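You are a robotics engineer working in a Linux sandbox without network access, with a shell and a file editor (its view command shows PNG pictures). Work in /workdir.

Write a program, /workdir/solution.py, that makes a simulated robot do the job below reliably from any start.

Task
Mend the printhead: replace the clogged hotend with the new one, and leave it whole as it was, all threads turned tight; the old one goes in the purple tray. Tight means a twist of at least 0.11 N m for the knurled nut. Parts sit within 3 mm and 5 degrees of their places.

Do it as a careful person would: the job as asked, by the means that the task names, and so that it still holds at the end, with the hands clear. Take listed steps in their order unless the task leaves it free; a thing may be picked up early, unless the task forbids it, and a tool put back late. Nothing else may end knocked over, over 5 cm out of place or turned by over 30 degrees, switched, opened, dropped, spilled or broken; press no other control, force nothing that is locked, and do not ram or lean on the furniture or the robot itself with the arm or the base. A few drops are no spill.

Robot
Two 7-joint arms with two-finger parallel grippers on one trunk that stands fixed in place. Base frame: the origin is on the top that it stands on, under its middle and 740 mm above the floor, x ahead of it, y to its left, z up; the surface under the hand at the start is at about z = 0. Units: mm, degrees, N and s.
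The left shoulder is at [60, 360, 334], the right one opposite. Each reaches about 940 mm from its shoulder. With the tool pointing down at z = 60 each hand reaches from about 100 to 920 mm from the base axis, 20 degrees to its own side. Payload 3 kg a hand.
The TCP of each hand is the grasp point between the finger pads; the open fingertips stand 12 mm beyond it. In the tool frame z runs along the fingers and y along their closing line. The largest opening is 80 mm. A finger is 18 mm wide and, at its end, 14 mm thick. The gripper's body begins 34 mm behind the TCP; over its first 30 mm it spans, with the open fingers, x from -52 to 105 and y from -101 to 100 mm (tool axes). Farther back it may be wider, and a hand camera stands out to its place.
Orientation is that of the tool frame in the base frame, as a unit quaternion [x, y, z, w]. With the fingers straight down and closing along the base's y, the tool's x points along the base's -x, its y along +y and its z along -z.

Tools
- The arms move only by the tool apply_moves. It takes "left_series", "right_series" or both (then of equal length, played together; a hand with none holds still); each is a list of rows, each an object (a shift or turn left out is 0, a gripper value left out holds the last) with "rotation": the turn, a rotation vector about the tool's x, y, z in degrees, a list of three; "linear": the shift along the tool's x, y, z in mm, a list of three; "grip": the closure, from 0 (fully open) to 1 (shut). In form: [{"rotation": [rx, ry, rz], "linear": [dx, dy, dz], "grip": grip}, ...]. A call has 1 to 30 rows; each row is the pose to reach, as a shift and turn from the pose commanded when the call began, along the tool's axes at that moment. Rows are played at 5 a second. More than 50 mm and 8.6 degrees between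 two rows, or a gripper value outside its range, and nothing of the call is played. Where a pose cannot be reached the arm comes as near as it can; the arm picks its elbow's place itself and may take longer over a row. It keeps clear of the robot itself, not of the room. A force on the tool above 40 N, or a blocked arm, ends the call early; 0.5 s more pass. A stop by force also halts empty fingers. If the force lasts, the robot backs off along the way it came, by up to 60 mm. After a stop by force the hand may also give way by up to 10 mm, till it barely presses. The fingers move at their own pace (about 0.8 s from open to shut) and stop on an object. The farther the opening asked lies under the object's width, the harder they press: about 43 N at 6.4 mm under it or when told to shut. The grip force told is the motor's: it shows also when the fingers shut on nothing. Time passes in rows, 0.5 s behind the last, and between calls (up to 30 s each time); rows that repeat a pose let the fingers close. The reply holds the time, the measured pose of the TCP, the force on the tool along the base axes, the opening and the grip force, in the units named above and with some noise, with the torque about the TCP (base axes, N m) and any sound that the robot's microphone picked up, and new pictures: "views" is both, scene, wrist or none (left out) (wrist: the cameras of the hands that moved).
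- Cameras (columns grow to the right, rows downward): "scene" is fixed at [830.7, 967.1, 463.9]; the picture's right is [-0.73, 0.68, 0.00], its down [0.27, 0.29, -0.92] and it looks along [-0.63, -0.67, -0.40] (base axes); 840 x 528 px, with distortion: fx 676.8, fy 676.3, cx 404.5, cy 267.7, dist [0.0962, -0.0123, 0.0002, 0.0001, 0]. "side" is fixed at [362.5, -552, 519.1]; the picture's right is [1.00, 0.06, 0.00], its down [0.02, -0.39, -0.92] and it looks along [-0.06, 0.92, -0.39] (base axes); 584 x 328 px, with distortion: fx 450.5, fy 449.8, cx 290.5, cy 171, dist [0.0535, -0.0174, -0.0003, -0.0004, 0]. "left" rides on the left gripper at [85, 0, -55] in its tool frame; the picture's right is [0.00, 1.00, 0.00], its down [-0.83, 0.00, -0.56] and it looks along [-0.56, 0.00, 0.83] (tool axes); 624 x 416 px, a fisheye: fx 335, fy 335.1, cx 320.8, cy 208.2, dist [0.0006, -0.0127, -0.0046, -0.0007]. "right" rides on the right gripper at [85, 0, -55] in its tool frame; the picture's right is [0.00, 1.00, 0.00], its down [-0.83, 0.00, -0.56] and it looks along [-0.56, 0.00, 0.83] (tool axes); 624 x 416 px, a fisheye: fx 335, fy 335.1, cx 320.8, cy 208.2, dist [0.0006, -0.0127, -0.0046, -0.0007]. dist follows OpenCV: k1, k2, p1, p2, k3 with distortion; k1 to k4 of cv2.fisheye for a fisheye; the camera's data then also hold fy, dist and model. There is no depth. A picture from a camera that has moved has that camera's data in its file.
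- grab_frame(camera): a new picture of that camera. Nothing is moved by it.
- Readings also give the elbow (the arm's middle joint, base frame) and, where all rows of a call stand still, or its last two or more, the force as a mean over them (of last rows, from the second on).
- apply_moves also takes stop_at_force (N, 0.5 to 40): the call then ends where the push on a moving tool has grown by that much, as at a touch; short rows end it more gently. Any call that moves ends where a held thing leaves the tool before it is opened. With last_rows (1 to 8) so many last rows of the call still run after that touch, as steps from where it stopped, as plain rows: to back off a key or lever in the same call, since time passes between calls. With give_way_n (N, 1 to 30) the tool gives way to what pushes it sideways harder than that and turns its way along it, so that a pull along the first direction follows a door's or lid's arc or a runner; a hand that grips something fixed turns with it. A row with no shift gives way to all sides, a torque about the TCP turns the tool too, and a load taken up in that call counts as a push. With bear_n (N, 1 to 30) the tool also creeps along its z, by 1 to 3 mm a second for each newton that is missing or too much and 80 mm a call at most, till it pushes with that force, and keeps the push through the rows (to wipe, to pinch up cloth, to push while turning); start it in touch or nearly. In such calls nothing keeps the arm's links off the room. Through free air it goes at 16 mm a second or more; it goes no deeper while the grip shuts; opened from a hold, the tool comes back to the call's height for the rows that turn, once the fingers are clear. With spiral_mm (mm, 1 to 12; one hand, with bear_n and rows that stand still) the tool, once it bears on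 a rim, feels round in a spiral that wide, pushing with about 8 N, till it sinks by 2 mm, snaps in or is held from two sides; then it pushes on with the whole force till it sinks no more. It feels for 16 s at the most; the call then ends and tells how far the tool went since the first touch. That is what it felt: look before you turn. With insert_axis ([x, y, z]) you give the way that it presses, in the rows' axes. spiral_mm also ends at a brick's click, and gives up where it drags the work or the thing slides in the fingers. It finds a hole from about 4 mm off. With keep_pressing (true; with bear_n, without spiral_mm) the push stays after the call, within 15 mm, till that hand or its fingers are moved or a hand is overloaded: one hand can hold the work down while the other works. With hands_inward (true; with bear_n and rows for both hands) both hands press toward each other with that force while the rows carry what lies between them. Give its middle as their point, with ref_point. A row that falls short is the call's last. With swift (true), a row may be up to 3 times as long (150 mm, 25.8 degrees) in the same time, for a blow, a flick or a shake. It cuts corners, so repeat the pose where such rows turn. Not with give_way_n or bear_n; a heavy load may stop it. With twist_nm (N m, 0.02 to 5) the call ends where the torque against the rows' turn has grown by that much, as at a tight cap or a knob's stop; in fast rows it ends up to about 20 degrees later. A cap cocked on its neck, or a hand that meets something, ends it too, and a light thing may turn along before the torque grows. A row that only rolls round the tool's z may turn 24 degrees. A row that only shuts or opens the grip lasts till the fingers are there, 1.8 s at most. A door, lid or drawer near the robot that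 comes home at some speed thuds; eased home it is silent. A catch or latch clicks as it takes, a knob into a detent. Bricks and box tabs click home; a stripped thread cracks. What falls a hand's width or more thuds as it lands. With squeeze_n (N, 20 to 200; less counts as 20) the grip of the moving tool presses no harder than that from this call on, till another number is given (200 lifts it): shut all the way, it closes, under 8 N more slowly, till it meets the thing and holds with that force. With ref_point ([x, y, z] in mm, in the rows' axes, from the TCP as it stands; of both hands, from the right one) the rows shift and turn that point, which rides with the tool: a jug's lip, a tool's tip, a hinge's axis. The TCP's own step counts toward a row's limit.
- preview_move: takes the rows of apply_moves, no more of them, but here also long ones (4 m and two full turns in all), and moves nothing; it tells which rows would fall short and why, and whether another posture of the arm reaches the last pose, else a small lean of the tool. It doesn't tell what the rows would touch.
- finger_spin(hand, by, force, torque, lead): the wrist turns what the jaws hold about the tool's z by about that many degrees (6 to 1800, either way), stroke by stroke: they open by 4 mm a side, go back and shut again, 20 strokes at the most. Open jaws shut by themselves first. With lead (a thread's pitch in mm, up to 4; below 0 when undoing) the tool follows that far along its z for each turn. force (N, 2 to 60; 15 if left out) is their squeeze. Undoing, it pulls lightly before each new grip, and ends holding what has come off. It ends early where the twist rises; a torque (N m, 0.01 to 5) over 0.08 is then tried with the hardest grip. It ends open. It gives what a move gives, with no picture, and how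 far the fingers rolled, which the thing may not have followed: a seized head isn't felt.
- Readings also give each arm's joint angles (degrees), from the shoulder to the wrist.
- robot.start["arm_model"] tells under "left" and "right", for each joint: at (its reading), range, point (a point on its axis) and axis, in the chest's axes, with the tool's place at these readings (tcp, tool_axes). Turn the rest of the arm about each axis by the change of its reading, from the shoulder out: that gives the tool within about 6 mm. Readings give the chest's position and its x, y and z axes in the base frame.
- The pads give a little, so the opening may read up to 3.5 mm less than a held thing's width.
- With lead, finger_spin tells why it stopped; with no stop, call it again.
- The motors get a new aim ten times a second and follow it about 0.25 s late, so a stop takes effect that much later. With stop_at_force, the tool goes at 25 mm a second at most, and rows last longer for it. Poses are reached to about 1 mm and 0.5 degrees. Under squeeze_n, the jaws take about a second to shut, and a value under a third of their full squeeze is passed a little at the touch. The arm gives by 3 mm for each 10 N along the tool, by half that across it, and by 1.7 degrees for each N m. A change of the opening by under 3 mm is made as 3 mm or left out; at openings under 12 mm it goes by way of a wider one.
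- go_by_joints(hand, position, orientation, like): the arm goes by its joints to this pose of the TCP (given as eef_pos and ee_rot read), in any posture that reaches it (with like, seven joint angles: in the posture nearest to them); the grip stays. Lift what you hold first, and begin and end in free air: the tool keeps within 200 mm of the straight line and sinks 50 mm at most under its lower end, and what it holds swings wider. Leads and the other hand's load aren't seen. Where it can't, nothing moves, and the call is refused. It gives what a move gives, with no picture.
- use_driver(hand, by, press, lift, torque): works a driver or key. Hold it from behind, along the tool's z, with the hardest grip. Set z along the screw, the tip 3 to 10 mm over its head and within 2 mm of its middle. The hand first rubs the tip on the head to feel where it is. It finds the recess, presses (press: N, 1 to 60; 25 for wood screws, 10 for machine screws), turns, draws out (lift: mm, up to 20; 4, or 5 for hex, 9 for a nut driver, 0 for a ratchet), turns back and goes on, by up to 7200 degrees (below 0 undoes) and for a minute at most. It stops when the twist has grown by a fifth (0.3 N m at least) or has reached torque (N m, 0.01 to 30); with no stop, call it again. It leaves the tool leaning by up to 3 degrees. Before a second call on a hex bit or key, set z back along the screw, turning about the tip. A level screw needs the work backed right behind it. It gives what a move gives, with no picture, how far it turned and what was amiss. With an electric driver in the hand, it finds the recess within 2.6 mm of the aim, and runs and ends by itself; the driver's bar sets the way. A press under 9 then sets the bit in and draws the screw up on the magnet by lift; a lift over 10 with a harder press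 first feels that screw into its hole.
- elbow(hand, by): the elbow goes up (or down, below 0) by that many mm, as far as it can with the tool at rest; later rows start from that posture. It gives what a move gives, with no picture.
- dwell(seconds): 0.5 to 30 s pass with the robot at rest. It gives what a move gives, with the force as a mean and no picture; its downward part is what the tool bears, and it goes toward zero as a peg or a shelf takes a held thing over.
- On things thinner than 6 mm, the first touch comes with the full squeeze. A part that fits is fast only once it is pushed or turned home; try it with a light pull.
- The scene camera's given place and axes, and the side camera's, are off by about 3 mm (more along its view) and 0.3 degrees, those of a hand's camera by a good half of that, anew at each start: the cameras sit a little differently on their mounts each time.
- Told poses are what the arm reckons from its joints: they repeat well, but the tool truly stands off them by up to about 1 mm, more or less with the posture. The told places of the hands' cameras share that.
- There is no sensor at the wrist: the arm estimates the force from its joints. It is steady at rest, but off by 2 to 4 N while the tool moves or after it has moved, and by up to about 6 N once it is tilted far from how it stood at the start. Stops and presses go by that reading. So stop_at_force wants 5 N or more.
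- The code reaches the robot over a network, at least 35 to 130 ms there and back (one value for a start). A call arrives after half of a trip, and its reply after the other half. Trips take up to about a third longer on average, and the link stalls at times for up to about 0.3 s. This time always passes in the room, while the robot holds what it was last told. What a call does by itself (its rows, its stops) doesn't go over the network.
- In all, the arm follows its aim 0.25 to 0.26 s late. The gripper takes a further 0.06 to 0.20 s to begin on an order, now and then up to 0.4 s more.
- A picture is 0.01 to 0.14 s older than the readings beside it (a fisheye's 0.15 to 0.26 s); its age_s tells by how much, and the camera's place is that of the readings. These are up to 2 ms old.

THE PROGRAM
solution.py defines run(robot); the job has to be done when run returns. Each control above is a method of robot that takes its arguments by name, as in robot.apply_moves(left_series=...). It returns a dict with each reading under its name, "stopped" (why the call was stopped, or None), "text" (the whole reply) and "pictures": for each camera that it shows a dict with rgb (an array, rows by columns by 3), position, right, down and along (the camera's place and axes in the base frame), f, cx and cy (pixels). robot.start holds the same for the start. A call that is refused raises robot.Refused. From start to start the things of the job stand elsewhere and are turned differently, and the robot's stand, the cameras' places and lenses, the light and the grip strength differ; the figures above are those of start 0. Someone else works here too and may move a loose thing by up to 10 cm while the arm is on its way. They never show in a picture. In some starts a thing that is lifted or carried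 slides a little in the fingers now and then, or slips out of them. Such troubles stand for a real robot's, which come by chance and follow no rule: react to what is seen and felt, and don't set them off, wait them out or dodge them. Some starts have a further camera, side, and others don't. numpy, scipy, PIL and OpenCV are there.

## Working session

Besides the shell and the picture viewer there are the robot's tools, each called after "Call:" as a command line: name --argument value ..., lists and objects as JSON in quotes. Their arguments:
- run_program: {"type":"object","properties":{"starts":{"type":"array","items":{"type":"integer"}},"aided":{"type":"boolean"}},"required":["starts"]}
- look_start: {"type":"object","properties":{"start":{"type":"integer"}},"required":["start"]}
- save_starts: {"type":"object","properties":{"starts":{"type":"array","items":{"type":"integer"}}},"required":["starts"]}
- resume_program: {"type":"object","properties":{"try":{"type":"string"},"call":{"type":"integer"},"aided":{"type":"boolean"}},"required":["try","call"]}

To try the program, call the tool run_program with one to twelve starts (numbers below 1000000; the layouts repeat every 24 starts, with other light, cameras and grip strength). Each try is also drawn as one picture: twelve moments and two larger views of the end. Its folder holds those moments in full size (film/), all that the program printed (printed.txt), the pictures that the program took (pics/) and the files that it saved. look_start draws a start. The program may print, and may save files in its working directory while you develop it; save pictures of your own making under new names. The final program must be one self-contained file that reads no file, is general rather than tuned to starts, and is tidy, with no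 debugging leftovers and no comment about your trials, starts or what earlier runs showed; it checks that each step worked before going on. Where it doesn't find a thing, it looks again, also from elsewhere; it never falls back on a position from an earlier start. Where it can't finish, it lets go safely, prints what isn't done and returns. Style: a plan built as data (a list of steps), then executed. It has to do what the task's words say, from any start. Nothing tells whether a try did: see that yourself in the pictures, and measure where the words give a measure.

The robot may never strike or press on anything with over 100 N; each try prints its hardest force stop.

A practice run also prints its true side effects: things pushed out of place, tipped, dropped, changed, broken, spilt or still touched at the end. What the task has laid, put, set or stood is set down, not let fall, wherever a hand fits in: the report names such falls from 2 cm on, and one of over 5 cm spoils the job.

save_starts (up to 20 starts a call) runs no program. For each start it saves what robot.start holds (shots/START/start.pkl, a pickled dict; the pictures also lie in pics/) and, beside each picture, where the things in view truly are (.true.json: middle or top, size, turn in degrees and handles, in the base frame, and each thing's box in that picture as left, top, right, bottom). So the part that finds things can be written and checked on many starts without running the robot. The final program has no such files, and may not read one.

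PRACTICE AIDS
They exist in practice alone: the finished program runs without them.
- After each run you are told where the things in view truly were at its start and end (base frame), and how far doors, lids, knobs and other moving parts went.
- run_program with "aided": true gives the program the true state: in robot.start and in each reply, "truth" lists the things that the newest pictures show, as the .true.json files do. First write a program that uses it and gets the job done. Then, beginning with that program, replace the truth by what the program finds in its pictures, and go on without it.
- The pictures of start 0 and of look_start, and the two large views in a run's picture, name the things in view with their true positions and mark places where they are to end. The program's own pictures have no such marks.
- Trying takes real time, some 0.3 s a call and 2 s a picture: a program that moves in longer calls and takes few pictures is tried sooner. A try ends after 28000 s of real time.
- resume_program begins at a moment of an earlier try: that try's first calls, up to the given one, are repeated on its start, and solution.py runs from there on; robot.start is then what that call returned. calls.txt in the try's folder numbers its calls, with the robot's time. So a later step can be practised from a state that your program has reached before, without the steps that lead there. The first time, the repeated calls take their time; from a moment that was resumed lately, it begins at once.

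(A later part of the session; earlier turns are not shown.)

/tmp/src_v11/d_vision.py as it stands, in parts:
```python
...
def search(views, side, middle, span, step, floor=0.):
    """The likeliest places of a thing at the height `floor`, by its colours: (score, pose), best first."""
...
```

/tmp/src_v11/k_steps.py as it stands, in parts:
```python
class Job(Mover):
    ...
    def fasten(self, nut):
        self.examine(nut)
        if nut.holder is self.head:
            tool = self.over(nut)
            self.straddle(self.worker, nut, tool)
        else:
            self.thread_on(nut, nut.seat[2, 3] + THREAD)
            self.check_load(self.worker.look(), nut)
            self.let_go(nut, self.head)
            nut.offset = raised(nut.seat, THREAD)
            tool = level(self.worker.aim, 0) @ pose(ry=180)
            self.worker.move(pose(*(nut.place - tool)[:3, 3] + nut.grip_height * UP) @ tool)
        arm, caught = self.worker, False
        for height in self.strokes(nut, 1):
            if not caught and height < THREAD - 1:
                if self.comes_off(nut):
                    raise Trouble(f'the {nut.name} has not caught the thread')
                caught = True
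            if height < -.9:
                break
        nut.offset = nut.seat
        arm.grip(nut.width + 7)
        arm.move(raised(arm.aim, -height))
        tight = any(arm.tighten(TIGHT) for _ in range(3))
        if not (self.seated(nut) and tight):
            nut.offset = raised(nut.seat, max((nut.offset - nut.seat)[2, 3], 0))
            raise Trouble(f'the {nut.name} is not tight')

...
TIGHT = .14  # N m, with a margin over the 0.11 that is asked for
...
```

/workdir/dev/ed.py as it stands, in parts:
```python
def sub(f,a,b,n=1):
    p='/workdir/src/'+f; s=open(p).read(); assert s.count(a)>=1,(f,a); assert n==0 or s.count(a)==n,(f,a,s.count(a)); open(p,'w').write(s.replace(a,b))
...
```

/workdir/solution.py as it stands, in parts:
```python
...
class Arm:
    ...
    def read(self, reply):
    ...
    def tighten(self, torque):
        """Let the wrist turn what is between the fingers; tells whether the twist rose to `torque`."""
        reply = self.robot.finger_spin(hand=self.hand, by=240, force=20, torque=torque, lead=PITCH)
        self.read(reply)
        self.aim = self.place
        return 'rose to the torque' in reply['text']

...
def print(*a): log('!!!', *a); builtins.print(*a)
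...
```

```bash
cd /workdir; L=runs/029_start510/log.txt; sed -n '395,575p' $L | grep -vE "match best.*q 0\.[0-2]|match checked" | cut -c1-160 | awk 'NR<=75'; grep "==== step" $L | cut -c1-100
```

```text
        match best new hotend q 0.69 [-0.    0.02 -0.39  0.    0.   -0.02] 
        match best new hotend q 0.53 [ 0.07 -0.26  2.41  0.    0.   -0.06] 
284 499.8  0+ 2s l rise<travel<approach [224.1 437.  104.7] n3 e[ 0.1 -0.4  0.3] F [ 0  1 -1] w 36.5 0.0 [  20    9  -59  160 -154  -27   -4]
285 502.3  0+ 4s l go<swing<travel [228.7 437.7 104.6] e[ 0.3  0.4 -0.4] dq[ 6.  0. -6.  0.  2. -0. -2.] F [ 0 -1 -1] w 36.5 0.1 [ -36    7  -17  162 -146  -27 
287 503.4  0+ 2s l move<hover<visit [228.3 437.4  59.6] n2 e[-0.1  0.  -0.5] F [ 1  0 -1] w 36.5 0.1 [ -49   17   -8  162 -134  -20  -58]
288 504.2  0+ 1s l grip<look<hover [228.2 437.1  59.5] n1 e[-0.4  0.1 -0.3] F [ 0 -1 -1] w 36.5 0.1 [ -49   17   -8  162 -134  -20  -58]
      pic 29 look<hover<visit
        match best new hotend q 0.69 [ 0.81 -0.75 -0.53  0.    0.    0.18] 
        match best new hotend q 0.60 [ 0.82 -0.82  2.41  0.    0.    0.16] 
        match best new hotend q 0.52 [ 0.78 -0.6  -3.39  0.    0.    0.19] 
        sightings new hotend [([228.0, 436.0, 0.0], -40)]
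        match best new hotend q 0.70 [ 0.78 -0.49 -0.48  0.    0.   -3.77] 
        match best new hotend q 0.49 [ 0.79 -0.6   2.41  0.    0.   -3.79] 
        match best new hotend q 0.64 [ 0.77 -0.41 -3.42  0.    0.   -3.77] 
290 505.4  0+ 2s l move<straddle<pick [229.  436.6  59.3] n1 e[ 0.1  0.3 -0.1] F [ 0 -1  0] w 36.5 0.1 [ -49   17   -8  162 -134  -20  -58]
291 509.0  0+ 5s l feel<descend<straddle [229.1 436.7  21.3] n15 e[ 0.2  0.3 -0.1] F [0 0 0] w 36.5 0.0 [ -65   25    4  162 -125  -11  -72]
292 510.0  0+ 3s l grip<close_on<pick [229.1 436.8  21.4] n1 e[ 0.3  0.3 -0.3] F [0 0 0] w 20.8 19.2 [ -65   25    4  162 -125  -11  -72]
294 515.5  0+ 4s l rise<approach<set_down [228.6 436.9 104.8] n4 e[ 0.1 -0.3  0.1] F [ 0  1 -1] w 20.8 18.8 [ -36    7  -17  162 -146  -27  -40]
   REFUSED go<swing<travel [ 11.  -3. -21. 164. -56.   0. -50.] it found no way there; nothing moved
   REFUSED go<swing<travel [ -3.  -0. -20. 164. -83.  -8. -47.] it found no way there; nothing moved
295 519.2  0+ 5s l go<swing<travel [377.3 403.9 114.7] e[-0.   0.1  0.2] dq[-16.   0.  16.  -1.  -3.   0.   3.] F [ 0 -1 -1] w 20.8 18.4 [ -28    2   -3  162 -1
296 521.2  0+ 5s l go<swing<travel [446.4 351.8 135.9] e[ 0.9  0.  -0.3] F [1 0 0] w 20.8 18.7 [ 10  -3 -20 164 -58   0 -49]
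297 524.2  0+11s l go<swing<travel [363.  357.5 166.2] e[-0.2  0.3  0.1] F [ 0  0 -2] w 20.8 19.1 [ 51 -60 -88 165 -36  49 -98]
   REFUSED go<swing<travel [ 78. -25.  -4. 170.  -4.  51.  65.] it found no way there; nothing moved
298 527.8  0+10s l go<swing<travel [254.3 144.2 207.9] e[-0.1 -0.5 -0.2] dq[-3.  1.  3.  0.  3. -0. -2.] F [ 2  1 -1] w 20.8 19.1 [ 67 -35 -26 169 -11  50  14]
299 529.7  0+ 5s l go<swing<travel [131.6 113.7 166.1] e[-0.   0.5 -0.5] F [ 1  0 -1] w 20.8 19.0 [ 77 -26  -3 170  -3  51  64]
300 531.6  0+ 6s l go<swing<travel [ 176.7 -116.2  155.5] e[ 0.  -0.4  0.5] dq[-4.  0.  4. -0. -1.  0.  1.] F [ 0  0 -1] w 20.5 18.9 [ 79  12   1 130 -16  52  9
302 532.5  0+ 2s l move<lower<set_down [ 176.9 -116.   155.4] n1 e[-0.3 -0.1 -0.4] F [ 0  0 -1] w 20.5 18.9 [ 79  12   1 130 -16  52  91]
303 533.7  0+ 3s l move<lower<set_down [ 177.  -115.9   52.8] n3 e[-0.2 -0.3  0.6] F [1 0 1] w 20.5 19.5 [ 81  26  -2 129 -18  40  94]
304 537.1  0+ 9s l feel<descend<lower [ 176.9 -116.1   22.6] n14 e[-0.5  0.1 -1.7] F [0 2 4] w 20.8 19.0 [ 81  30  -3 128 -19  36  96]
305 538.5  0+ 4s l grip<let_go<set_down [ 176.9 -116.1   22.5] n1 e[-0.5  0.1 -1.6] F [0 1 0] w 30.5 0.1 [ 81  30  -3 128 -19  36  96]
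306 539.3  0+ 1s l move<set_down<take [ 177.4 -115.2   59.2] n1 e[-0.7  0.6 -0. ] F [0 0 0] w 30.5 0.1 [ 81  24  -2 129 -18  40  94]
307 540.1  0+ 1s l grip<look<set_down [ 177.2 -115.4   59. ] n1 e[-0.5  0.4  0.1] F [0 0 0] w 30.5 0.1 [ 81  25  -2 129 -18  40  94]
      pic 30 look<set_down<take
        match best new hotend q 0.78 [ 2.12 -1.16 -0.57  0.    0.   -0.16] 
        match best new hotend q 0.50 [ 2.15 -1.33  2.3   0.    0.   -0.19] 
        match best new hotend q 0.45 [ 2.08 -0.89 -3.33  0.    0.   -0.12] 
310 541.8  0+ 3s l rise<travel<travel [ 176.4 -115.6  155.1] n4 e[ 0.3  0.2 -0.1] F [ 1  0 -1] w 30.5 0.0 [ 80  12   0 130 -16  52  91]
311 544.0  0+ 3s l go<swing<travel [173.3 -99.3 553.6] e[0.2 0.1 0.6] F [-1 -1 -2] w 30.5 0.1 [ 79 -33   0 130 -15  52  90]
312 547.4  0+ 5s l go<swing<travel [596.4 385.6 543.6] e[-0.2 -0.9  0.2] F [1 0 0] w 30.5 0.1 [ 15 -16 -15 110  -7  67  57]
313 550.6  0+ 5s l go<swing<travel [229.4 921.1 527.8] e[-0.1 -0.   0.5] dq[ 4. -0. -4. -0. -0. -0. -0.] F [1 0 0] w 30.5 0.0 [-43   0 -31  91   2  80  26]
314 553.9  0+ 5s l go<swing<travel [-414.  759.  520.] e[0.9 0.5 0. ] F [ 0  0 -1] w 30.5 0.1 [-106   17  -42   73   11   94   -7]
315 557.0  1+ 5s r go<swing<travel [  220.9 -1002.2   461.5] e[ 1.5 -0.   0.1] dq[-4.  0.  4. -0. -0. -0.  0.] F [1 1 0] w 30.8 0.2 [-71   2 -11 110  62  46 -19
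316 559.7  0+ 4s r go<swing<travel [ 469.5 -586.4  277.8] e[ 0.4  0.1 -0.4] F [1 2 2] w 30.8 0.1 [-29 -12  12 147 115  -2 -34]
317 561.1  0+ 2s r go<swing<travel [ 331.7 -437.7   93. ] e[0.3 0.  0.1] dq[-6. -0.  6.  0. -1.  1.  1.] F [0 1 2] w 30.8 0.1 [-22  -5  18 169 111   8 -48]
318 563.3  0+ 4s r go<swing<travel [ 178.8 -113.5  105. ] e[ 0.1 -0.5 -0. ] dq[-3.  1.  3.  0. -2. -0.  2.] F [0 0 1] w 30.8 0.0 [ 14  15  59 150 149 -26 -81]
320 565.2  0+ 3s r move<hover<visit [ 178.6 -113.1   59.6] n2 e[ 0.1 -0.1  0. ] F [1 2 0] w 35.8 0.0 [ 32  20  44 151 134 -20 -64]
321 565.9  0+ 2s r grip<look<hover [ 178.5 -113.1   59.6] n1 e[ 0.2 -0.   0. ] F [1 2 0] w 35.8 0.1 [ 32  20  44 151 134 -20 -64]
      pic 31 look<hover<visit
        sightings new hotend [([197.0, -208.0, 0.0], 180)]
        match best new hotend q 0.30 [-1.5   3.58  0.01  0.    0.    5.9 ] 
!!! Trying to put in the new hotend: the new hotend is not where it was
324 568.2  0+ 2s r rise<back_off<_run_code [ 178.4 -113.3  104.4] n2 e[ 0.3 -0.2  0.6] F [0 2 1] w 35.8 0.0 [ 13  16  60 150 147 -26 -79]
325 571.0  1+ 4s r go<swing<travel [ 184.2 -117.8   59.4] e[0.7 0.  0.7] dq[-4.  0.  3.  0. -0. -0. -0.] F [0 1 2] w 35.8 0.1 [  40    8   40  170   78   -6 -12
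326 573.7  0+ 4s r go<swing<travel [199.5 -76.2 230.2] e[-0.2  0.5  0.2] F [0 2 2] w 35.8 0.1 [  66  -34   -3  167   -2   46 -175]
327 575.0  0+ 2s r grip<look<views_of [199.7 -76.3 230.4] n1 e[ 0.3 -0.1 -0.4] F [0 2 2] w 80.0 0.0 [  66  -34   -3  167   -2   46 -175]
      pic 32 look<views_of<find
329 580.1  0+ 7s r go<swing<travel [188.9 -96.5 232.8] e[ 0.8  0.1 -0.2] F [0 2 1] w 80.0 0.1 [ 60 -29   4 160   3  63   1]
330 580.9  0+ 1s r grip<look<views_of [188.8 -96.5 232.8] n1 e[-0.5 -0.5  0.1] F [0 2 1] w 80.0 0.2 [ 60 -29   4 160   3  63   1]
      pic 33 look<views_of<find
332 585.1  0+ 6s r go<swing<travel [ 279.  -112.9  211.3] e[0.2 0.1 0. ] F [0 0 1] w 80.0 0.0 [  49  -21   -5  159   10   53 -143]
333 585.9  0+ 1s r grip<look<views_of [ 279.  -112.9  211.3] n1 e[ 0.2 -0.1 -0.1] F [0 0 1] w 80.0 0.0 [  49  -21   -5  159   10   53 -142]
      pic 34 look<views_of<find
        sightings new hotend [([194.0, -205.0, 0.0], 90), ([194.0, -208.0, 0.0], 90)]
335 589.2  3+ 4s r go<swing<travel [ 289.6 -100.6  271.2] e[-0.1  0.1  0.7] F [0 1 2] w 80.0 0.1 [  49  -31   -5  159   10   54 -143]
336 591.7  0+ 4s r go<swing<travel [ 500.5 -516.9  368.2] e[ 0.2 -0.5  0.2] F [0 2 2] w 80.0 0.1 [ -6 -15 -17 129  10  68 -95]
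337 595.2  0+ 5s r go<swing<travel [ -99.8 -926.9  473.7] e[ 1.3 -0.8 -0.1] dq[ 4.  0. -4. -0.  1.  0. -0.] F [2 2 1] w 80.0 0.0 [-74   8 -37  90  11  86 -33]
338 596.8  0+ 3s r go<swing<travel [-414.5 -758.   519.7] e[ 0.4  0.5 -0.3] F [2 1 1] w 80.0 0.0 [-108   16  -40   73   11   94   -6]
339 600.4  0+ 5s l go<swing<travel [314.  940.2 460.6] e[-1.5  0.2  0.4] F [ 0 -1  0] w 30.5 0.0 [-43  10 -26  90   7  75 -30]
340 603.6  0+ 4s l go<swing<travel [685.3 311.6 418.4] e[ 0.   0.5 -0.2] dq[-3.  0.  3. -0. -0.  0.  0.] F [ 1 -1  0] w 30.5 0.0 [ 14   4 -11 105   4  58 -52]
341 606.0  0+ 4s l go<swing<travel [ 197.3 -229.   385.4] e[-1.4  0.2  0. ] dq[-5. -0.  5.  0.  0. -0.  0.] F [ 0  0 -1] w 30.5 0.0 [ 74  -3   3 121   1  40 -74
342 608.2  0+ 3s l go<swing<travel [ 194.  -205.2  155.6] e[ 0.2 -0.3  0.6] F [1 0 0] w 30.5 0.0 [ 78  20  -2 121   1  40 -74]
344 609.4  0+ 2s l move<hover<inspect [ 193.4 -204.4   73.7] n3 e[-0.1 -0.6  0.4] F [1 0 0] w 79.8 0.1 [ 79  29  -2 120   2  30 -75]
345 610.2  0+ 1s l grip<look<hover [ 193.4 -204.3   74.1] n1 e[-0.1 -0.7  0. ] F [0 0 0] w 79.8 0.0 [ 79  29  -2 120   2  30 -75]
      pic 35 look<hover<inspect
==== step 0 find the things after call 0 clock 0.0 real 0
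==== step 1 get the head into easy reach after call 29 clock 38.6 real 129
==== step 2 measure the head after call 29 clock 38.6 real 132
==== step 3 undo the front nut after call 43 clock 70.1 real 210
==== step 4 undo the rear nut after call 88 clock 180.4 real 886
==== step 5 take off the grille after call 121 clock 269.2 real 1744
==== step 6 take off the fan after call 146 clock 300.4 real 1842
==== step 7 take off the shroud after call 169 clock 330.2 real 1936
==== step 8 take off the cooling duct after call 191 clock 358.9 real 2020
==== step 9 take off the neck clamp after call 216 clock 393.8 real 2127
==== step 10 put the clogged hotend in the purple tray after call 242 clock 431.3 real 2248
==== step 11 put in the new hotend after call 269 clock 468.7 real 2347
==== step 12 put on the neck clamp after call 420 clock 718.1 real 2921
==== step 13 put on the cooling duct after call 449 clock 757.0 real 3046
==== step 14 put on the shroud after call 477 clock 791.7 real 3131
==== step 15 put on the fan after call 503 clock 824.8 real 3216
==== step 16 put on the grille after call 528 clock 852.6 real 3290
==== step 17 turn the rear nut tight after call 555 clock 886.2 real 3385
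==== step 18 turn the front nut tight after call 602 clock 1010.5 real 4677
==== step 19 leave the head where it stood after call 662 clock 1168.8 real 5745
==== step 20 take the hands away after call 662 clock 1168.8 real 5745
```

```bash
cd /workdir/dev; python3 - <<'EOF'
from ed import *
sub('k_steps.py','any(arm.tighten(TIGHT) for _ in range(3))','any(arm.tighten(TIGHT) for _ in range(5))')
EOF
./build.sh; cd ..; awk 'length>120' solution.py; python3 -m pyflakes solution.py 2>&1 | head; grep -n "print(\|open(\|pickle\|truth\|aided" solution.py; grep -n "#" solution.py | cut -c1-150; python3 - <<'EOF'
import ast,re,collections
src=open('/workdir/solution.py').read(); t=ast.parse(src)
names=[n.name for n in ast.walk(t) if isinstance(n,(ast.FunctionDef,ast.ClassDef))]
names+=[x.id for n in t.body if isinstance(n,ast.Assign) for tg in n.targets for x in ast.walk(tg) if isinstance(x,ast.Name)]
print('unused:',[n for n in set(names) if len(re.findall(r'\b'+n+r'\b',src))<2])
EOF
cat src/f_room.py | sed -n 1,113p; cp -r src /tmp/src_v12
```

```text
2218 solution.py
python3.13: No module named pyflakes
2207:            print(f'Trying to {words}: {trouble}')
2216:            print('Not done:', '; '.join(words for _, _, words in PLAN[number:]))
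2218:    print('The printhead is mended.')
22:# ------------------------------------------------------------------------------------ geometry
81:# -------------------------------------------------------------------------------------- shapes
190:# -------------------------------------------------------------------------------------- things
195:THREAD = 4.3  # how far a nut rises till it is free
196:BLOCK_GRIP = 0, 0, -23, 19  # on a hotend's heater block, which is 2 mm higher than wide
197:LEGS = -17, 17  # where a bridge is gripped across; in the middle, a pad would wedge in its arch
247:# A way in which a thing can lie. `bulk` encloses it, `period` is the turn after which it looks the
248:# same, and `grips` are where the fingers can close on it: (turn about z, x, y, width).
384:# -------------------------------------------------------------------------------------- vision
387:FINGER_LINE = .69  # below this share of its height, a picture shows the hand itself
389:# Log red over green, log green over blue and log brightness, each less that of the wooden top:
390:# the usual value and its spread.
636:# ---------------------------------------------------------------------------------- kinematics
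638:# The right arm; the left one is its mirror image.
644:# For each joint: its axis, its place on the link before, and balls (x, y, z, radius) that fill its own link.
655:TRUNK, FOLDING = 8, 15  # the balls before the first of these are the shoulder; those from the second on can meet it
752:# ---------------------------------------------------------------------------------------- room
883:# ----------------------------------------------------------------------------------------- arm
885:YIELD = 12  # how far a tool may be pushed off its aim by what it grips
1010:# ------------------------------------------------------------------------------------- planner
1014:MARGIN, NARROW = 25, 8  # the free space that is wanted round the arm, and the least that will do
1015:SHYNESS = 14  # the robot keeps its own parts this far apart
1016:OVER_STUDS = 132  # the lowest TCP height at which a held part clears the head
1017:CARRYING = 175  # the TCP height under which a load is carried, where there is such a way
1041:        self.blocked = []  # poses that the tool did not get to
1201:# ------------------------------------------------------------------------------ finding things
1203:RECOGNISED, CERTAIN = .36, .7  # the least agreement between a shape's edges and a picture, and a good one
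1204:COLOURED, PLAIN = .33, .45  # the least agreement with a thing's colours, and one that leaves little doubt
1273:            trust = .7 if black and bed is self.head else 1  # the head's dark base looks much the same
1467:# ------------------------------------------------------------------------------------- the job
1469:# A way to take a thing: the tool's pose on it, after the thing has been turned by `skew` about its z.
1472:# Bearing, distance and pitch of the views that cover the table.
1475:AHEAD = np.array([400., 0., 0.])  # the middle of what the hands can reach
1476:PALM_ON_STUD = 71  # a TCP height on the head that the palm lets it reach everywhere
1477:NUDGES = ((0, 0), (0, 0), (0, 1.2), (0, -1.2), (1, 0), (-1, 0), (0, 2.4), (0, -2.4))  # for a part that does not go down
1479:RELAY = 3.5  # what it costs to set a thing down on the way and take it anew
1480:SLIDE = 8  # what it costs to slide the head there and back
1728:    # ---- things that have fallen
1832:    # ---- getting ready
1934:    # ---- work on the head
2020:    # ---- nuts
2065:    # ---- the steps
2147:    # ---- troubles
2170:TIGHT = .14  # N m, with a margin over the 0.11 that is asked for
unused: []
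# ---------------------------------------------------------------------------------------- room

def stand():
    """The arms' columns and the mast between them."""
    solids = [post(None, 46, 0, 90), box(None, 85, -32, 32, 85, 125, x=-20),
              Solid(None, 18, 18, 18, 0, 700, pose(0, 3, 100, ry=-10.3), '')]
    for y in (-360, 360):
        solids += [box(None, 113, y - 92, y + 92, 0, 40, x=20, corner=75), post(None, 82, 0, 230, 60, y),
                   post(None, 97, 70, 150, 60, y)]
    return Shape(solids)


def easel(xs, shares, ahead=0):
    """Points on the leaning board of a leaflet's easel, or in front of it."""
    return np.array([(x, 146 * share - 96 - ahead, 265 * share) for x in xs for share in shares])


def disc(radius):
    return cv2.getStructuringElement(cv2.MORPH_ELLIPSE, (2 * radius + 1, 2 * radius + 1))


class Room:
    """What stands on the table, apart from the things of the job, and where its top is bare."""

    LOW, HIGH, CELL, FINE, TALLEST, CLUTTER = np.array([-260, -960, 0]), np.array([1060, 960, 480]), 12, 4, 280, 45

    def __init__(self):
        self.stand = stand()
        self.columns = [post(None, 60, 0, 340, 60, y) for y in (-360, 360)]
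        axes = (np.arange(low, high, self.CELL) for low, high in zip(self.LOW, (*self.HIGH[:2], self.TALLEST)))
        self.voxels = np.stack(np.meshgrid(*axes, indexing='ij'), -1).astype(np.float32) + self.CELL / 2
        self.votes = np.zeros((3, *self.voxels.shape[:3]), np.float32)
        self.top = ground(self.LOW, self.HIGH, self.FINE)
        self.bare = self.inland = np.zeros(self.top.shape[:2])
        self.fill(np.full(self.voxels.shape[:2], self.TALLEST))

    def fill(self, heights):
        free = heights[..., None] < np.arange(self.CELL / 2, self.HIGH[2], self.CELL)
        self.heights, self.field = heights, (ndimage.distance_transform_edt(free) - .5) * self.CELL

    def add(self, view, solids):
        """Carve away the space in front of the table tops and of the known `solids`; returns where wood shows."""
        red, green, bright = np.moveaxis(cv2.GaussianBlur(view.tones, (0, 0), .8), 2, 0)
        wood = (np.abs(red) < .075) & (green > -.1) & (green < .2) & (bright > -1.1)
        grey = (np.abs(red + .21) < .045) & (np.abs(green + .35) < .065) & (bright > -.45)
        card = (np.abs(red + .11) < .06) & (np.abs(green + .19) < .1) & ((bright > -.35) | (green > -.16))
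        wood, grey, card = (cv2.morphologyEx(mask.astype(np.uint8), cv2.MORPH_OPEN, disc(radius))
                            for mask, radius in ((wood, 2), (grey, 4), (card, 1)))
        empty = cv2.erode(wood | grey, disc(1)) | cv2.dilate(view.silhouette(solids), disc(4))
        telling = empty | (1 - cv2.dilate(view.silhouette(self.stand.solids + self.columns), disc(8)))
        telling[view.clear == 0] = 0
        layers = np.dstack([empty, telling, cv2.morphologyEx(card, cv2.MORPH_CLOSE, disc(12))]) * telling[..., None]
        pixels = view.project(self.voxels).reshape(len(self.voxels), -1, 2).astype(np.float32)
        votes = cv2.remap(layers, pixels, None, cv2.INTER_NEAREST).reshape(self.voxels.shape)
        self.votes += np.moveaxis(votes, 3, 0)
        return view.spread_out(wood.astype(np.float32), self.top)

    def with_easels(self, tall, tables):
        """The `tall` voxels, put right by the shape of the easels that stand on the `tables`."""
        def mean(layers, points):
            cells = np.rint(points / self.CELL + [24, 24, -.5]).astype(int)
            return sum(layers[k, i:i + len(feet), j:j + feet.shape[1]] for i, j, k in cells) / len(points)

        (empty, looks, cards), feet = self.votes, self.voxels[:, :, 0, :2]
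        along, up, yaws = np.linspace(-200, 200, 9), np.linspace(.05, .95, 7), range(0, 360, 3)
        on = np.r_[easel(along, up), easel((-200, 200), up), [(x, y, 5) for x in along for y in (0, 85)]]
        beside = np.r_[easel((-228, 228), up), easel(along[::2], up, 30), [(x, 114, 5) for x in along[::2]],
                       [(x, y, 5) for x in (-228, 228) for y in (-40, 20, 80)]]
        card, free = (np.pad(np.moveaxis(layers, 2, 0), ((0, 0), (24, 24), (24, 24))).copy()
                      for layers in (1.5 * (cards - 2 * empty) / (looks + 1), np.minimum(empty, 1)))
        scores = np.array([mean(card, carry(pose(rz=yaw), on)) + mean(free, carry(pose(rz=yaw), beside))
                           for yaw in yaws]) * tables
        possible = (empty < 2) | (2 * empty <= looks)
        for _ in range(2):
            k, i, j = np.unravel_index(scores.argmax(), scores.shape)
            x, y, z = np.moveaxis(carry(inv(pose(*feet[i, j], rz=yaws[k])), self.voxels), 3, 0)
            ahead = 146 * z / 265 - 96 - y
            if scores.max() > 1.15:
                tall = tall & ~((np.abs(x) < 260) & (y > -180) & (ahead > 18))
            if scores.max() > 1:
                tall = tall | (possible & (np.abs(x) < 210) & (y < 56) & (ahead < 0))
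            scores[:, norm(feet - feet[i, j], axis=2) < 200] = 0
        return tall

    def learn(self, views, things):
        """Add the free space that these views show; low clutter counts, and tall cards that stand on a table."""
        solids = [solid.placed(thing.place) for thing in things for solid in thing.bulk.solids
                  if not (thing.holder or thing.lost)]
        wood, weight = np.array([self.add(view, solids) for view in views]).swapaxes(0, 1)
        shown = (wood * weight).sum(0) > .6 * weight.sum(0) + 1e-12
        self.bare = ndimage.distance_transform_edt(shown | (self.bare > 0)) * self.FINE
        closed = cv2.morphologyEx((self.bare > 8).astype(np.uint8), cv2.MORPH_CLOSE, disc(20))
        self.inland = ndimage.distance_transform_edt(ndimage.binary_fill_holes(closed)) * self.FINE
        corners = cv2.convexHull(np.argwhere(self.bare > 40)[:, ::-1] * self.FINE // self.CELL)
        (empty, looks, cards), heights = self.votes, self.voxels[..., 2]
        feet = self.voxels[:, :, 0]
        other_tops = ndimage.binary_opening((empty[..., 0] > 0) & (self.bare_radius(feet) == 0), disc(10))
        tables = cv2.fillConvexPoly(cv2.dilate(other_tops.astype(np.uint8), disc(3)), corners, 1)
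        solid = (empty == 0) & (looks > 0)
        by_the_mast = (self.voxels[..., 0] < 110) & (np.abs(self.voxels[..., 1]) < 300)
        card = ndimage.binary_opening(solid & (cards > .55 * looks) & ~by_the_mast, np.ones((2, 2, 2)))
        labels = ndimage.label(card)[0]
        tall = (labels > 0) & np.isin(labels, labels[..., 0][tables > 0])
        unseen = (empty == 0) & (looks < 2) & (heights > 2 * self.CLUTTER)
        tall = self.with_easels(ndimage.binary_propagation(tall, np.ones((1, 1, 3)), tall | unseen), tables)
        clear = (self.bare_radius(feet) > 16) | (Shape(solids).distance(feet) < 24)
        self.fill(np.minimum(((tall | (solid & (heights < self.CLUTTER))) * heights).max(2) * ~clear, self.heights))

    def build_up(self, balls):
        """Count the space under some balls as taken, up to a little way into them."""
        under = norm(self.voxels[:, :, :1, :2] - balls[:, :2], axis=3) < balls[:, 3] + 15
        self.fill(np.maximum(self.heights, (under * (balls[:, 2] - balls[:, 3] + 15)).max(2, initial=0)))
```

Call:
run_program --starts '[520,525,530,535]' --aided false

```text
start 520: the program ran to its end; ended at 1767 s after 1002 calls; force stops 0; side effects: none; picture: runs/030_start520/film.png
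truly, at the start (base frame, mm): head carriage middle [279.0, 224.0, 51.0], turned -90.0 degrees; new hotend middle [83.0, 186.0, 11.0], turned 56.0 degrees; neck clamp middle [275.0, 224.0, 52.0], turned -90.0 degrees; cooling duct middle [226.0, 223.0, 52.0], turned -90.0 degrees; fan shroud middle [255.0, 223.0, 64.0], turned -90.0 degrees; head fan middle [255.0, 223.0, 76.0], turned -90.0 degrees; fan grille middle [255.0, 223.0, 88.0], turned -90.0 degrees; knurled nut middle [275.0, 244.0, 98.0], turned -90.0 degrees; knurled nut middle [235.0, 203.0, 98.0], turned -90.0 degrees; clogged hotend middle [252.0, 223.0, 45.0], turned -90.0 degrees; purple tray top [190.0, -75.0, 4.0], turned -93.0 degrees; leaflet middle [521.0, 209.0, 133.0], turned -77.0 degrees; sun gear middle [470.0, -55.0, 19.0], turned -94.0 degrees; leaflet middle [896.0, 225.0, 133.0], turned 90.0 degrees
truly, at the end (base frame, mm): head carriage middle [279.0, 224.0, 51.0], turned -90.0 degrees; new hotend middle [251.0, 224.0, 45.0], turned -90.0 degrees; neck clamp middle [275.0, 224.0, 52.0], turned -90.0 degrees; cooling duct middle [226.0, 224.0, 52.0], turned -90.0 degrees; fan shroud middle [254.0, 224.0, 64.0], turned -90.0 degrees; head fan middle [254.0, 224.0, 76.0], turned -90.0 degrees; fan grille middle [254.0, 224.0, 88.0], turned -90.0 degrees; knurled nut middle [275.0, 244.0, 98.0], turned 79.0 degrees; knurled nut middle [235.0, 203.0, 98.0], turned 90.0 degrees; clogged hotend middle [189.0, -72.0, 15.0], turned -150.0 degrees; purple tray top [190.0, -75.0, 4.0], turned -93.0 degrees
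Trying to turn the front nut tight: the front nut slipped out of the fingers
Trying to turn the front nut tight: the fingers have not got the front nut
Trying to turn the front nut tight: the front nut slipped out of the fingers
The printhead is mended.

start 525: the program ran to its end; ended at 826 s after 482 calls; force stops 0; side effects: none; picture: runs/030_start525/film.png
truly, at the start (base frame, mm): head carriage middle [520.0, -200.0, 51.0], turned 147.0 degrees; new hotend middle [396.0, -90.0, 11.0], turned -68.0 degrees; neck clamp middle [522.0, -197.0, 52.0], turned 147.0 degrees; cooling duct middle [549.0, -156.0, 52.0], turned 147.0 degrees; fan shroud middle [533.0, -180.0, 64.0], turned 147.0 degrees; head fan middle [533.0, -180.0, 76.0], turned 147.0 degrees; fan grille middle [533.0, -180.0, 88.0], turned 147.0 degrees; knurled nut middle [539.0, -208.0, 98.0], turned 147.0 degrees; knurled nut middle [527.0, -153.0, 98.0], turned 147.0 degrees; clogged hotend middle [535.0, -177.0, 45.0], turned 147.0 degrees; purple tray top [237.0, -11.0, 4.0], turned 132.0 degrees; leaflet middle [384.0, -419.0, 133.0], turned 140.0 degrees
truly, at the end (base frame, mm): head carriage middle [521.0, -201.0, 51.0], turned 147.0 degrees; new hotend middle [537.0, -178.0, 45.0], turned 147.0 degrees; neck clamp middle [523.0, -198.0, 52.0], turned 147.0 degrees; cooling duct middle [550.0, -156.0, 52.0], turned 147.0 degrees; fan shroud middle [535.0, -181.0, 64.0], turned 147.0 degrees; head fan middle [534.0, -181.0, 76.0], turned 147.0 degrees; fan grille middle [534.0, -181.0, 88.0], turned 147.0 degrees; knurled nut middle [540.0, -209.0, 98.0], turned 166.0 degrees; knurled nut middle [528.0, -153.0, 98.0], turned -162.0 degrees;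 clogged hotend middle [236.0, -10.0, 15.0], turned 159.0 degrees; purple tray top [237.0, -11.0, 4.0], turned 132.0 degrees
The printhead is mended.

start 530: the program ran to its end; ended at 1019 s after 565 calls; force stops 0; side effects: none; picture: runs/030_start530/film.png
truly, at the start (base frame, mm): head carriage middle [242.0, 286.0, 51.0], turned -143.0 degrees; new hotend middle [48.0, 182.0, 11.0], turned -16.0 degrees; neck clamp middle [240.0, 289.0, 52.0], turned -143.0 degrees; cooling duct middle [210.0, 328.0, 52.0], turned -143.0 degrees; fan shroud middle [228.0, 305.0, 64.0], turned -143.0 degrees; head fan middle [228.0, 305.0, 76.0], turned -143.0 degrees; fan grille middle [228.0, 305.0, 88.0], turned -143.0 degrees; knurled nut middle [256.0, 301.0, 98.0], turned -143.0 degrees; knurled nut middle [200.0, 309.0, 98.0], turned -143.0 degrees; clogged hotend middle [226.0, 308.0, 45.0], turned -143.0 degrees; purple tray top [190.0, 25.0, 4.0], turned -93.0 degrees; leaflet middle [508.0, 417.0, 133.0], turned -101.0 degrees; sun gear middle [470.0, 45.0, 19.0], turned -94.0 degrees
truly, at the end (base frame, mm): head carriage middle [247.0, 281.0, 51.0], turned -143.0 degrees; new hotend middle [230.0, 302.0, 45.0], turned -143.0 degrees; neck clamp middle [245.0, 284.0, 52.0], turned -143.0 degrees; cooling duct middle [215.0, 323.0, 52.0], turned -143.0 degrees; fan shroud middle [233.0, 300.0, 64.0], turned -143.0 degrees; head fan middle [233.0, 299.0, 76.0], turned -143.0 degrees; fan grille middle [233.0, 300.0, 88.0], turned -143.0 degrees; knurled nut middle [261.0, 296.0, 98.0], turned -110.0 degrees; knurled nut middle [205.0, 304.0, 98.0], turned -9.0 degrees; clogged hotend middle [188.0, 26.0, 15.0], turned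 -121.0 degrees; purple tray top [190.0, 25.0, 4.0], turned -93.0 degrees
The printhead is mended.

start 535: the program ran to its end; ended at 1134 s after 589 calls; force stops 1, the hardest at 40 N; side effects: none; picture: runs/030_start535/film.png
truly, at the start (base frame, mm): head carriage middle [377.0, 428.0, 51.0], turned -149.0 degrees; new hotend middle [181.0, 377.0, 11.0], turned 46.0 degrees; neck clamp middle [375.0, 431.0, 52.0], turned -149.0 degrees; cooling duct middle [350.0, 474.0, 52.0], turned -149.0 degrees; fan shroud middle [365.0, 449.0, 64.0], turned -149.0 degrees; head fan middle [365.0, 449.0, 76.0], turned -149.0 degrees; fan grille middle [365.0, 449.0, 88.0], turned -149.0 degrees; knurled nut middle [392.0, 442.0, 98.0], turned -149.0 degrees; knurled nut middle [337.0, 456.0, 98.0], turned -149.0 degrees; clogged hotend middle [363.0, 452.0, 45.0], turned -149.0 degrees; purple tray top [81.0, 166.0, 4.0], turned -138.0 degrees; leaflet middle [793.0, -121.0, 133.0], turned 45.0 degrees; leaflet middle [528.0, 164.0, 133.0], turned -142.0 degrees; sun gear middle [293.0, -18.0, 19.0], turned -140.0 degrees
truly, at the end (base frame, mm): head carriage middle [376.0, 428.0, 51.0], turned -150.0 degrees; new hotend middle [363.0, 452.0, 45.0], turned -151.0 degrees; neck clamp middle [375.0, 431.0, 52.0], turned -150.0 degrees; cooling duct middle [350.0, 474.0, 52.0], turned -150.0 degrees; fan shroud middle [364.0, 449.0, 64.0], turned -149.0 degrees; head fan middle [365.0, 449.0, 76.0], turned -150.0 degrees; fan grille middle [365.0, 449.0, 88.0], turned -150.0 degrees; knurled nut middle [391.0, 441.0, 98.0], turned -108.0 degrees; knurled nut middle [337.0, 456.0, 98.0], turned -82.0 degrees; clogged hotend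 middle [80.0, 169.0, 15.0], turned -139.0 degrees; purple tray top [81.0, 166.0, 4.0], turned -138.0 degrees
The printhead is mended.
```

```bash
cd /workdir; for s in 520 525 530 535; do echo "== $s"; grep -n "finger_spin\|passed its limit" runs/030_start$s/calls.txt | cut -c1-260; done; head -3 runs/030_start520/calls.txt | cut -c1-250; ls runs/030_start520/pics | wc -l; ls runs/030_start520/pics | tail -130 | grep png | tr '\n' ' '
```

```text
== 520
491:491 841.9 s finger_spin
492:492 877.8 s finger_spin
493:493 890.8 s finger_spin
992:992 1751.5 s finger_spin
== 525
428:428 702.8 s finger_spin
473:473 814.8 s finger_spin
== 530
485:485 827.9 s finger_spin
540:540 985.1 s finger_spin
== 535
521:521 975.5 s finger_spin
566:566 1101.0 s finger_spin
1 0.3 s preview_move
2 2.1 s apply_moves
3 5.0 s go_by_joints
206
305_left.png 321_right.png 335_right.png 343_right.png 353_right.png 362_right.png 369_right.png 379_right.png 388_right.png 396_right.png 407_right.png 416_right.png 423_right.png 433_right.png 441_right.png 449_right.png 459_right.png 467_right.png 474_right.png 485_right.png 493_right.png 500_right.png 510_right.png 514_right.png 546_right.png 553_right.png 561_right.png 564_right.png 567_right.png 572_right.png 579_right.png 588_right.png 608_right.png 615_right.png 630_left.png 644_left.png 659_right.png 678_right.png 685_right.png 700_left.png 726_right.png 733_right.png 740_right.png 754_left.png 769_right.png 783_right.png 798_left.png 813_right.png 816_right.png 819_right.png 824_right.png 831_right.png 846_left.png 872_right.png 876_right.png 887_right.png 890_right.png 893_right.png 898_right.png 905_right.png 919_left.png 945_right.png 952_right.png 966_right.png 981_left.png 
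```

View /workdir/runs/030_start520/film.png

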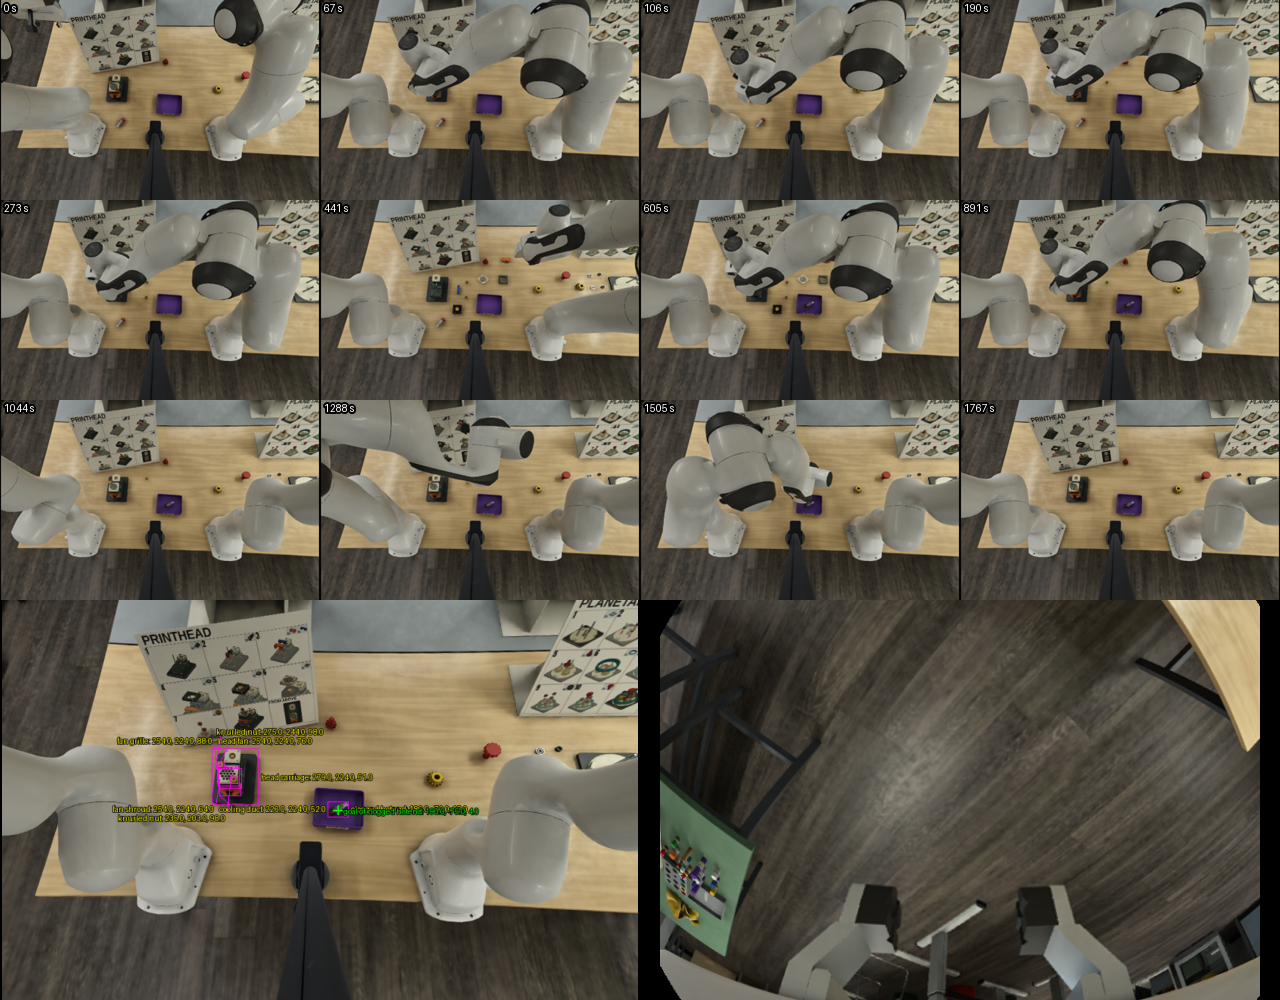

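```bash
cd /workdir; python3 - <<'EOF'
import glob,re
from PIL import Image
ims=[]
for s in (520,525,530,535):
    fs=sorted(glob.glob(f'runs/030_start{s}/pics/*.png'),key=lambda f:int(re.search(r'/(\d+)_',f.split('pics')[1])[1]))
    print(fs[-3:])
    f=fs[-1] if s in (520,525) else fs[-3]
    ims.append(Image.open(f).crop((190,130,450,330)).resize((650,500),Image.LANCZOS))
M=Image.new('RGB',(1300,1000))
for k,i in enumerate(ims): M.paste(i,(650*(k%2),500*(k//2)))
M.save('/tmp/m.png')
EOF
```

```text
['runs/030_start520/pics/1027_right.png', 'runs/030_start520/pics/1031_right.png', 'runs/030_start520/pics/1057_right.png']
['runs/030_start525/pics/498_right.png', 'runs/030_start525/pics/502_right.png', 'runs/030_start525/pics/528_right.png']
['runs/030_start530/pics/598_right.png', 'runs/030_start530/pics/605_right.png', 'runs/030_start530/pics/615_right.png']
['runs/030_start535/pics/621_left.png', 'runs/030_start535/pics/628_left.png', 'runs/030_start535/pics/638_left.png']
```

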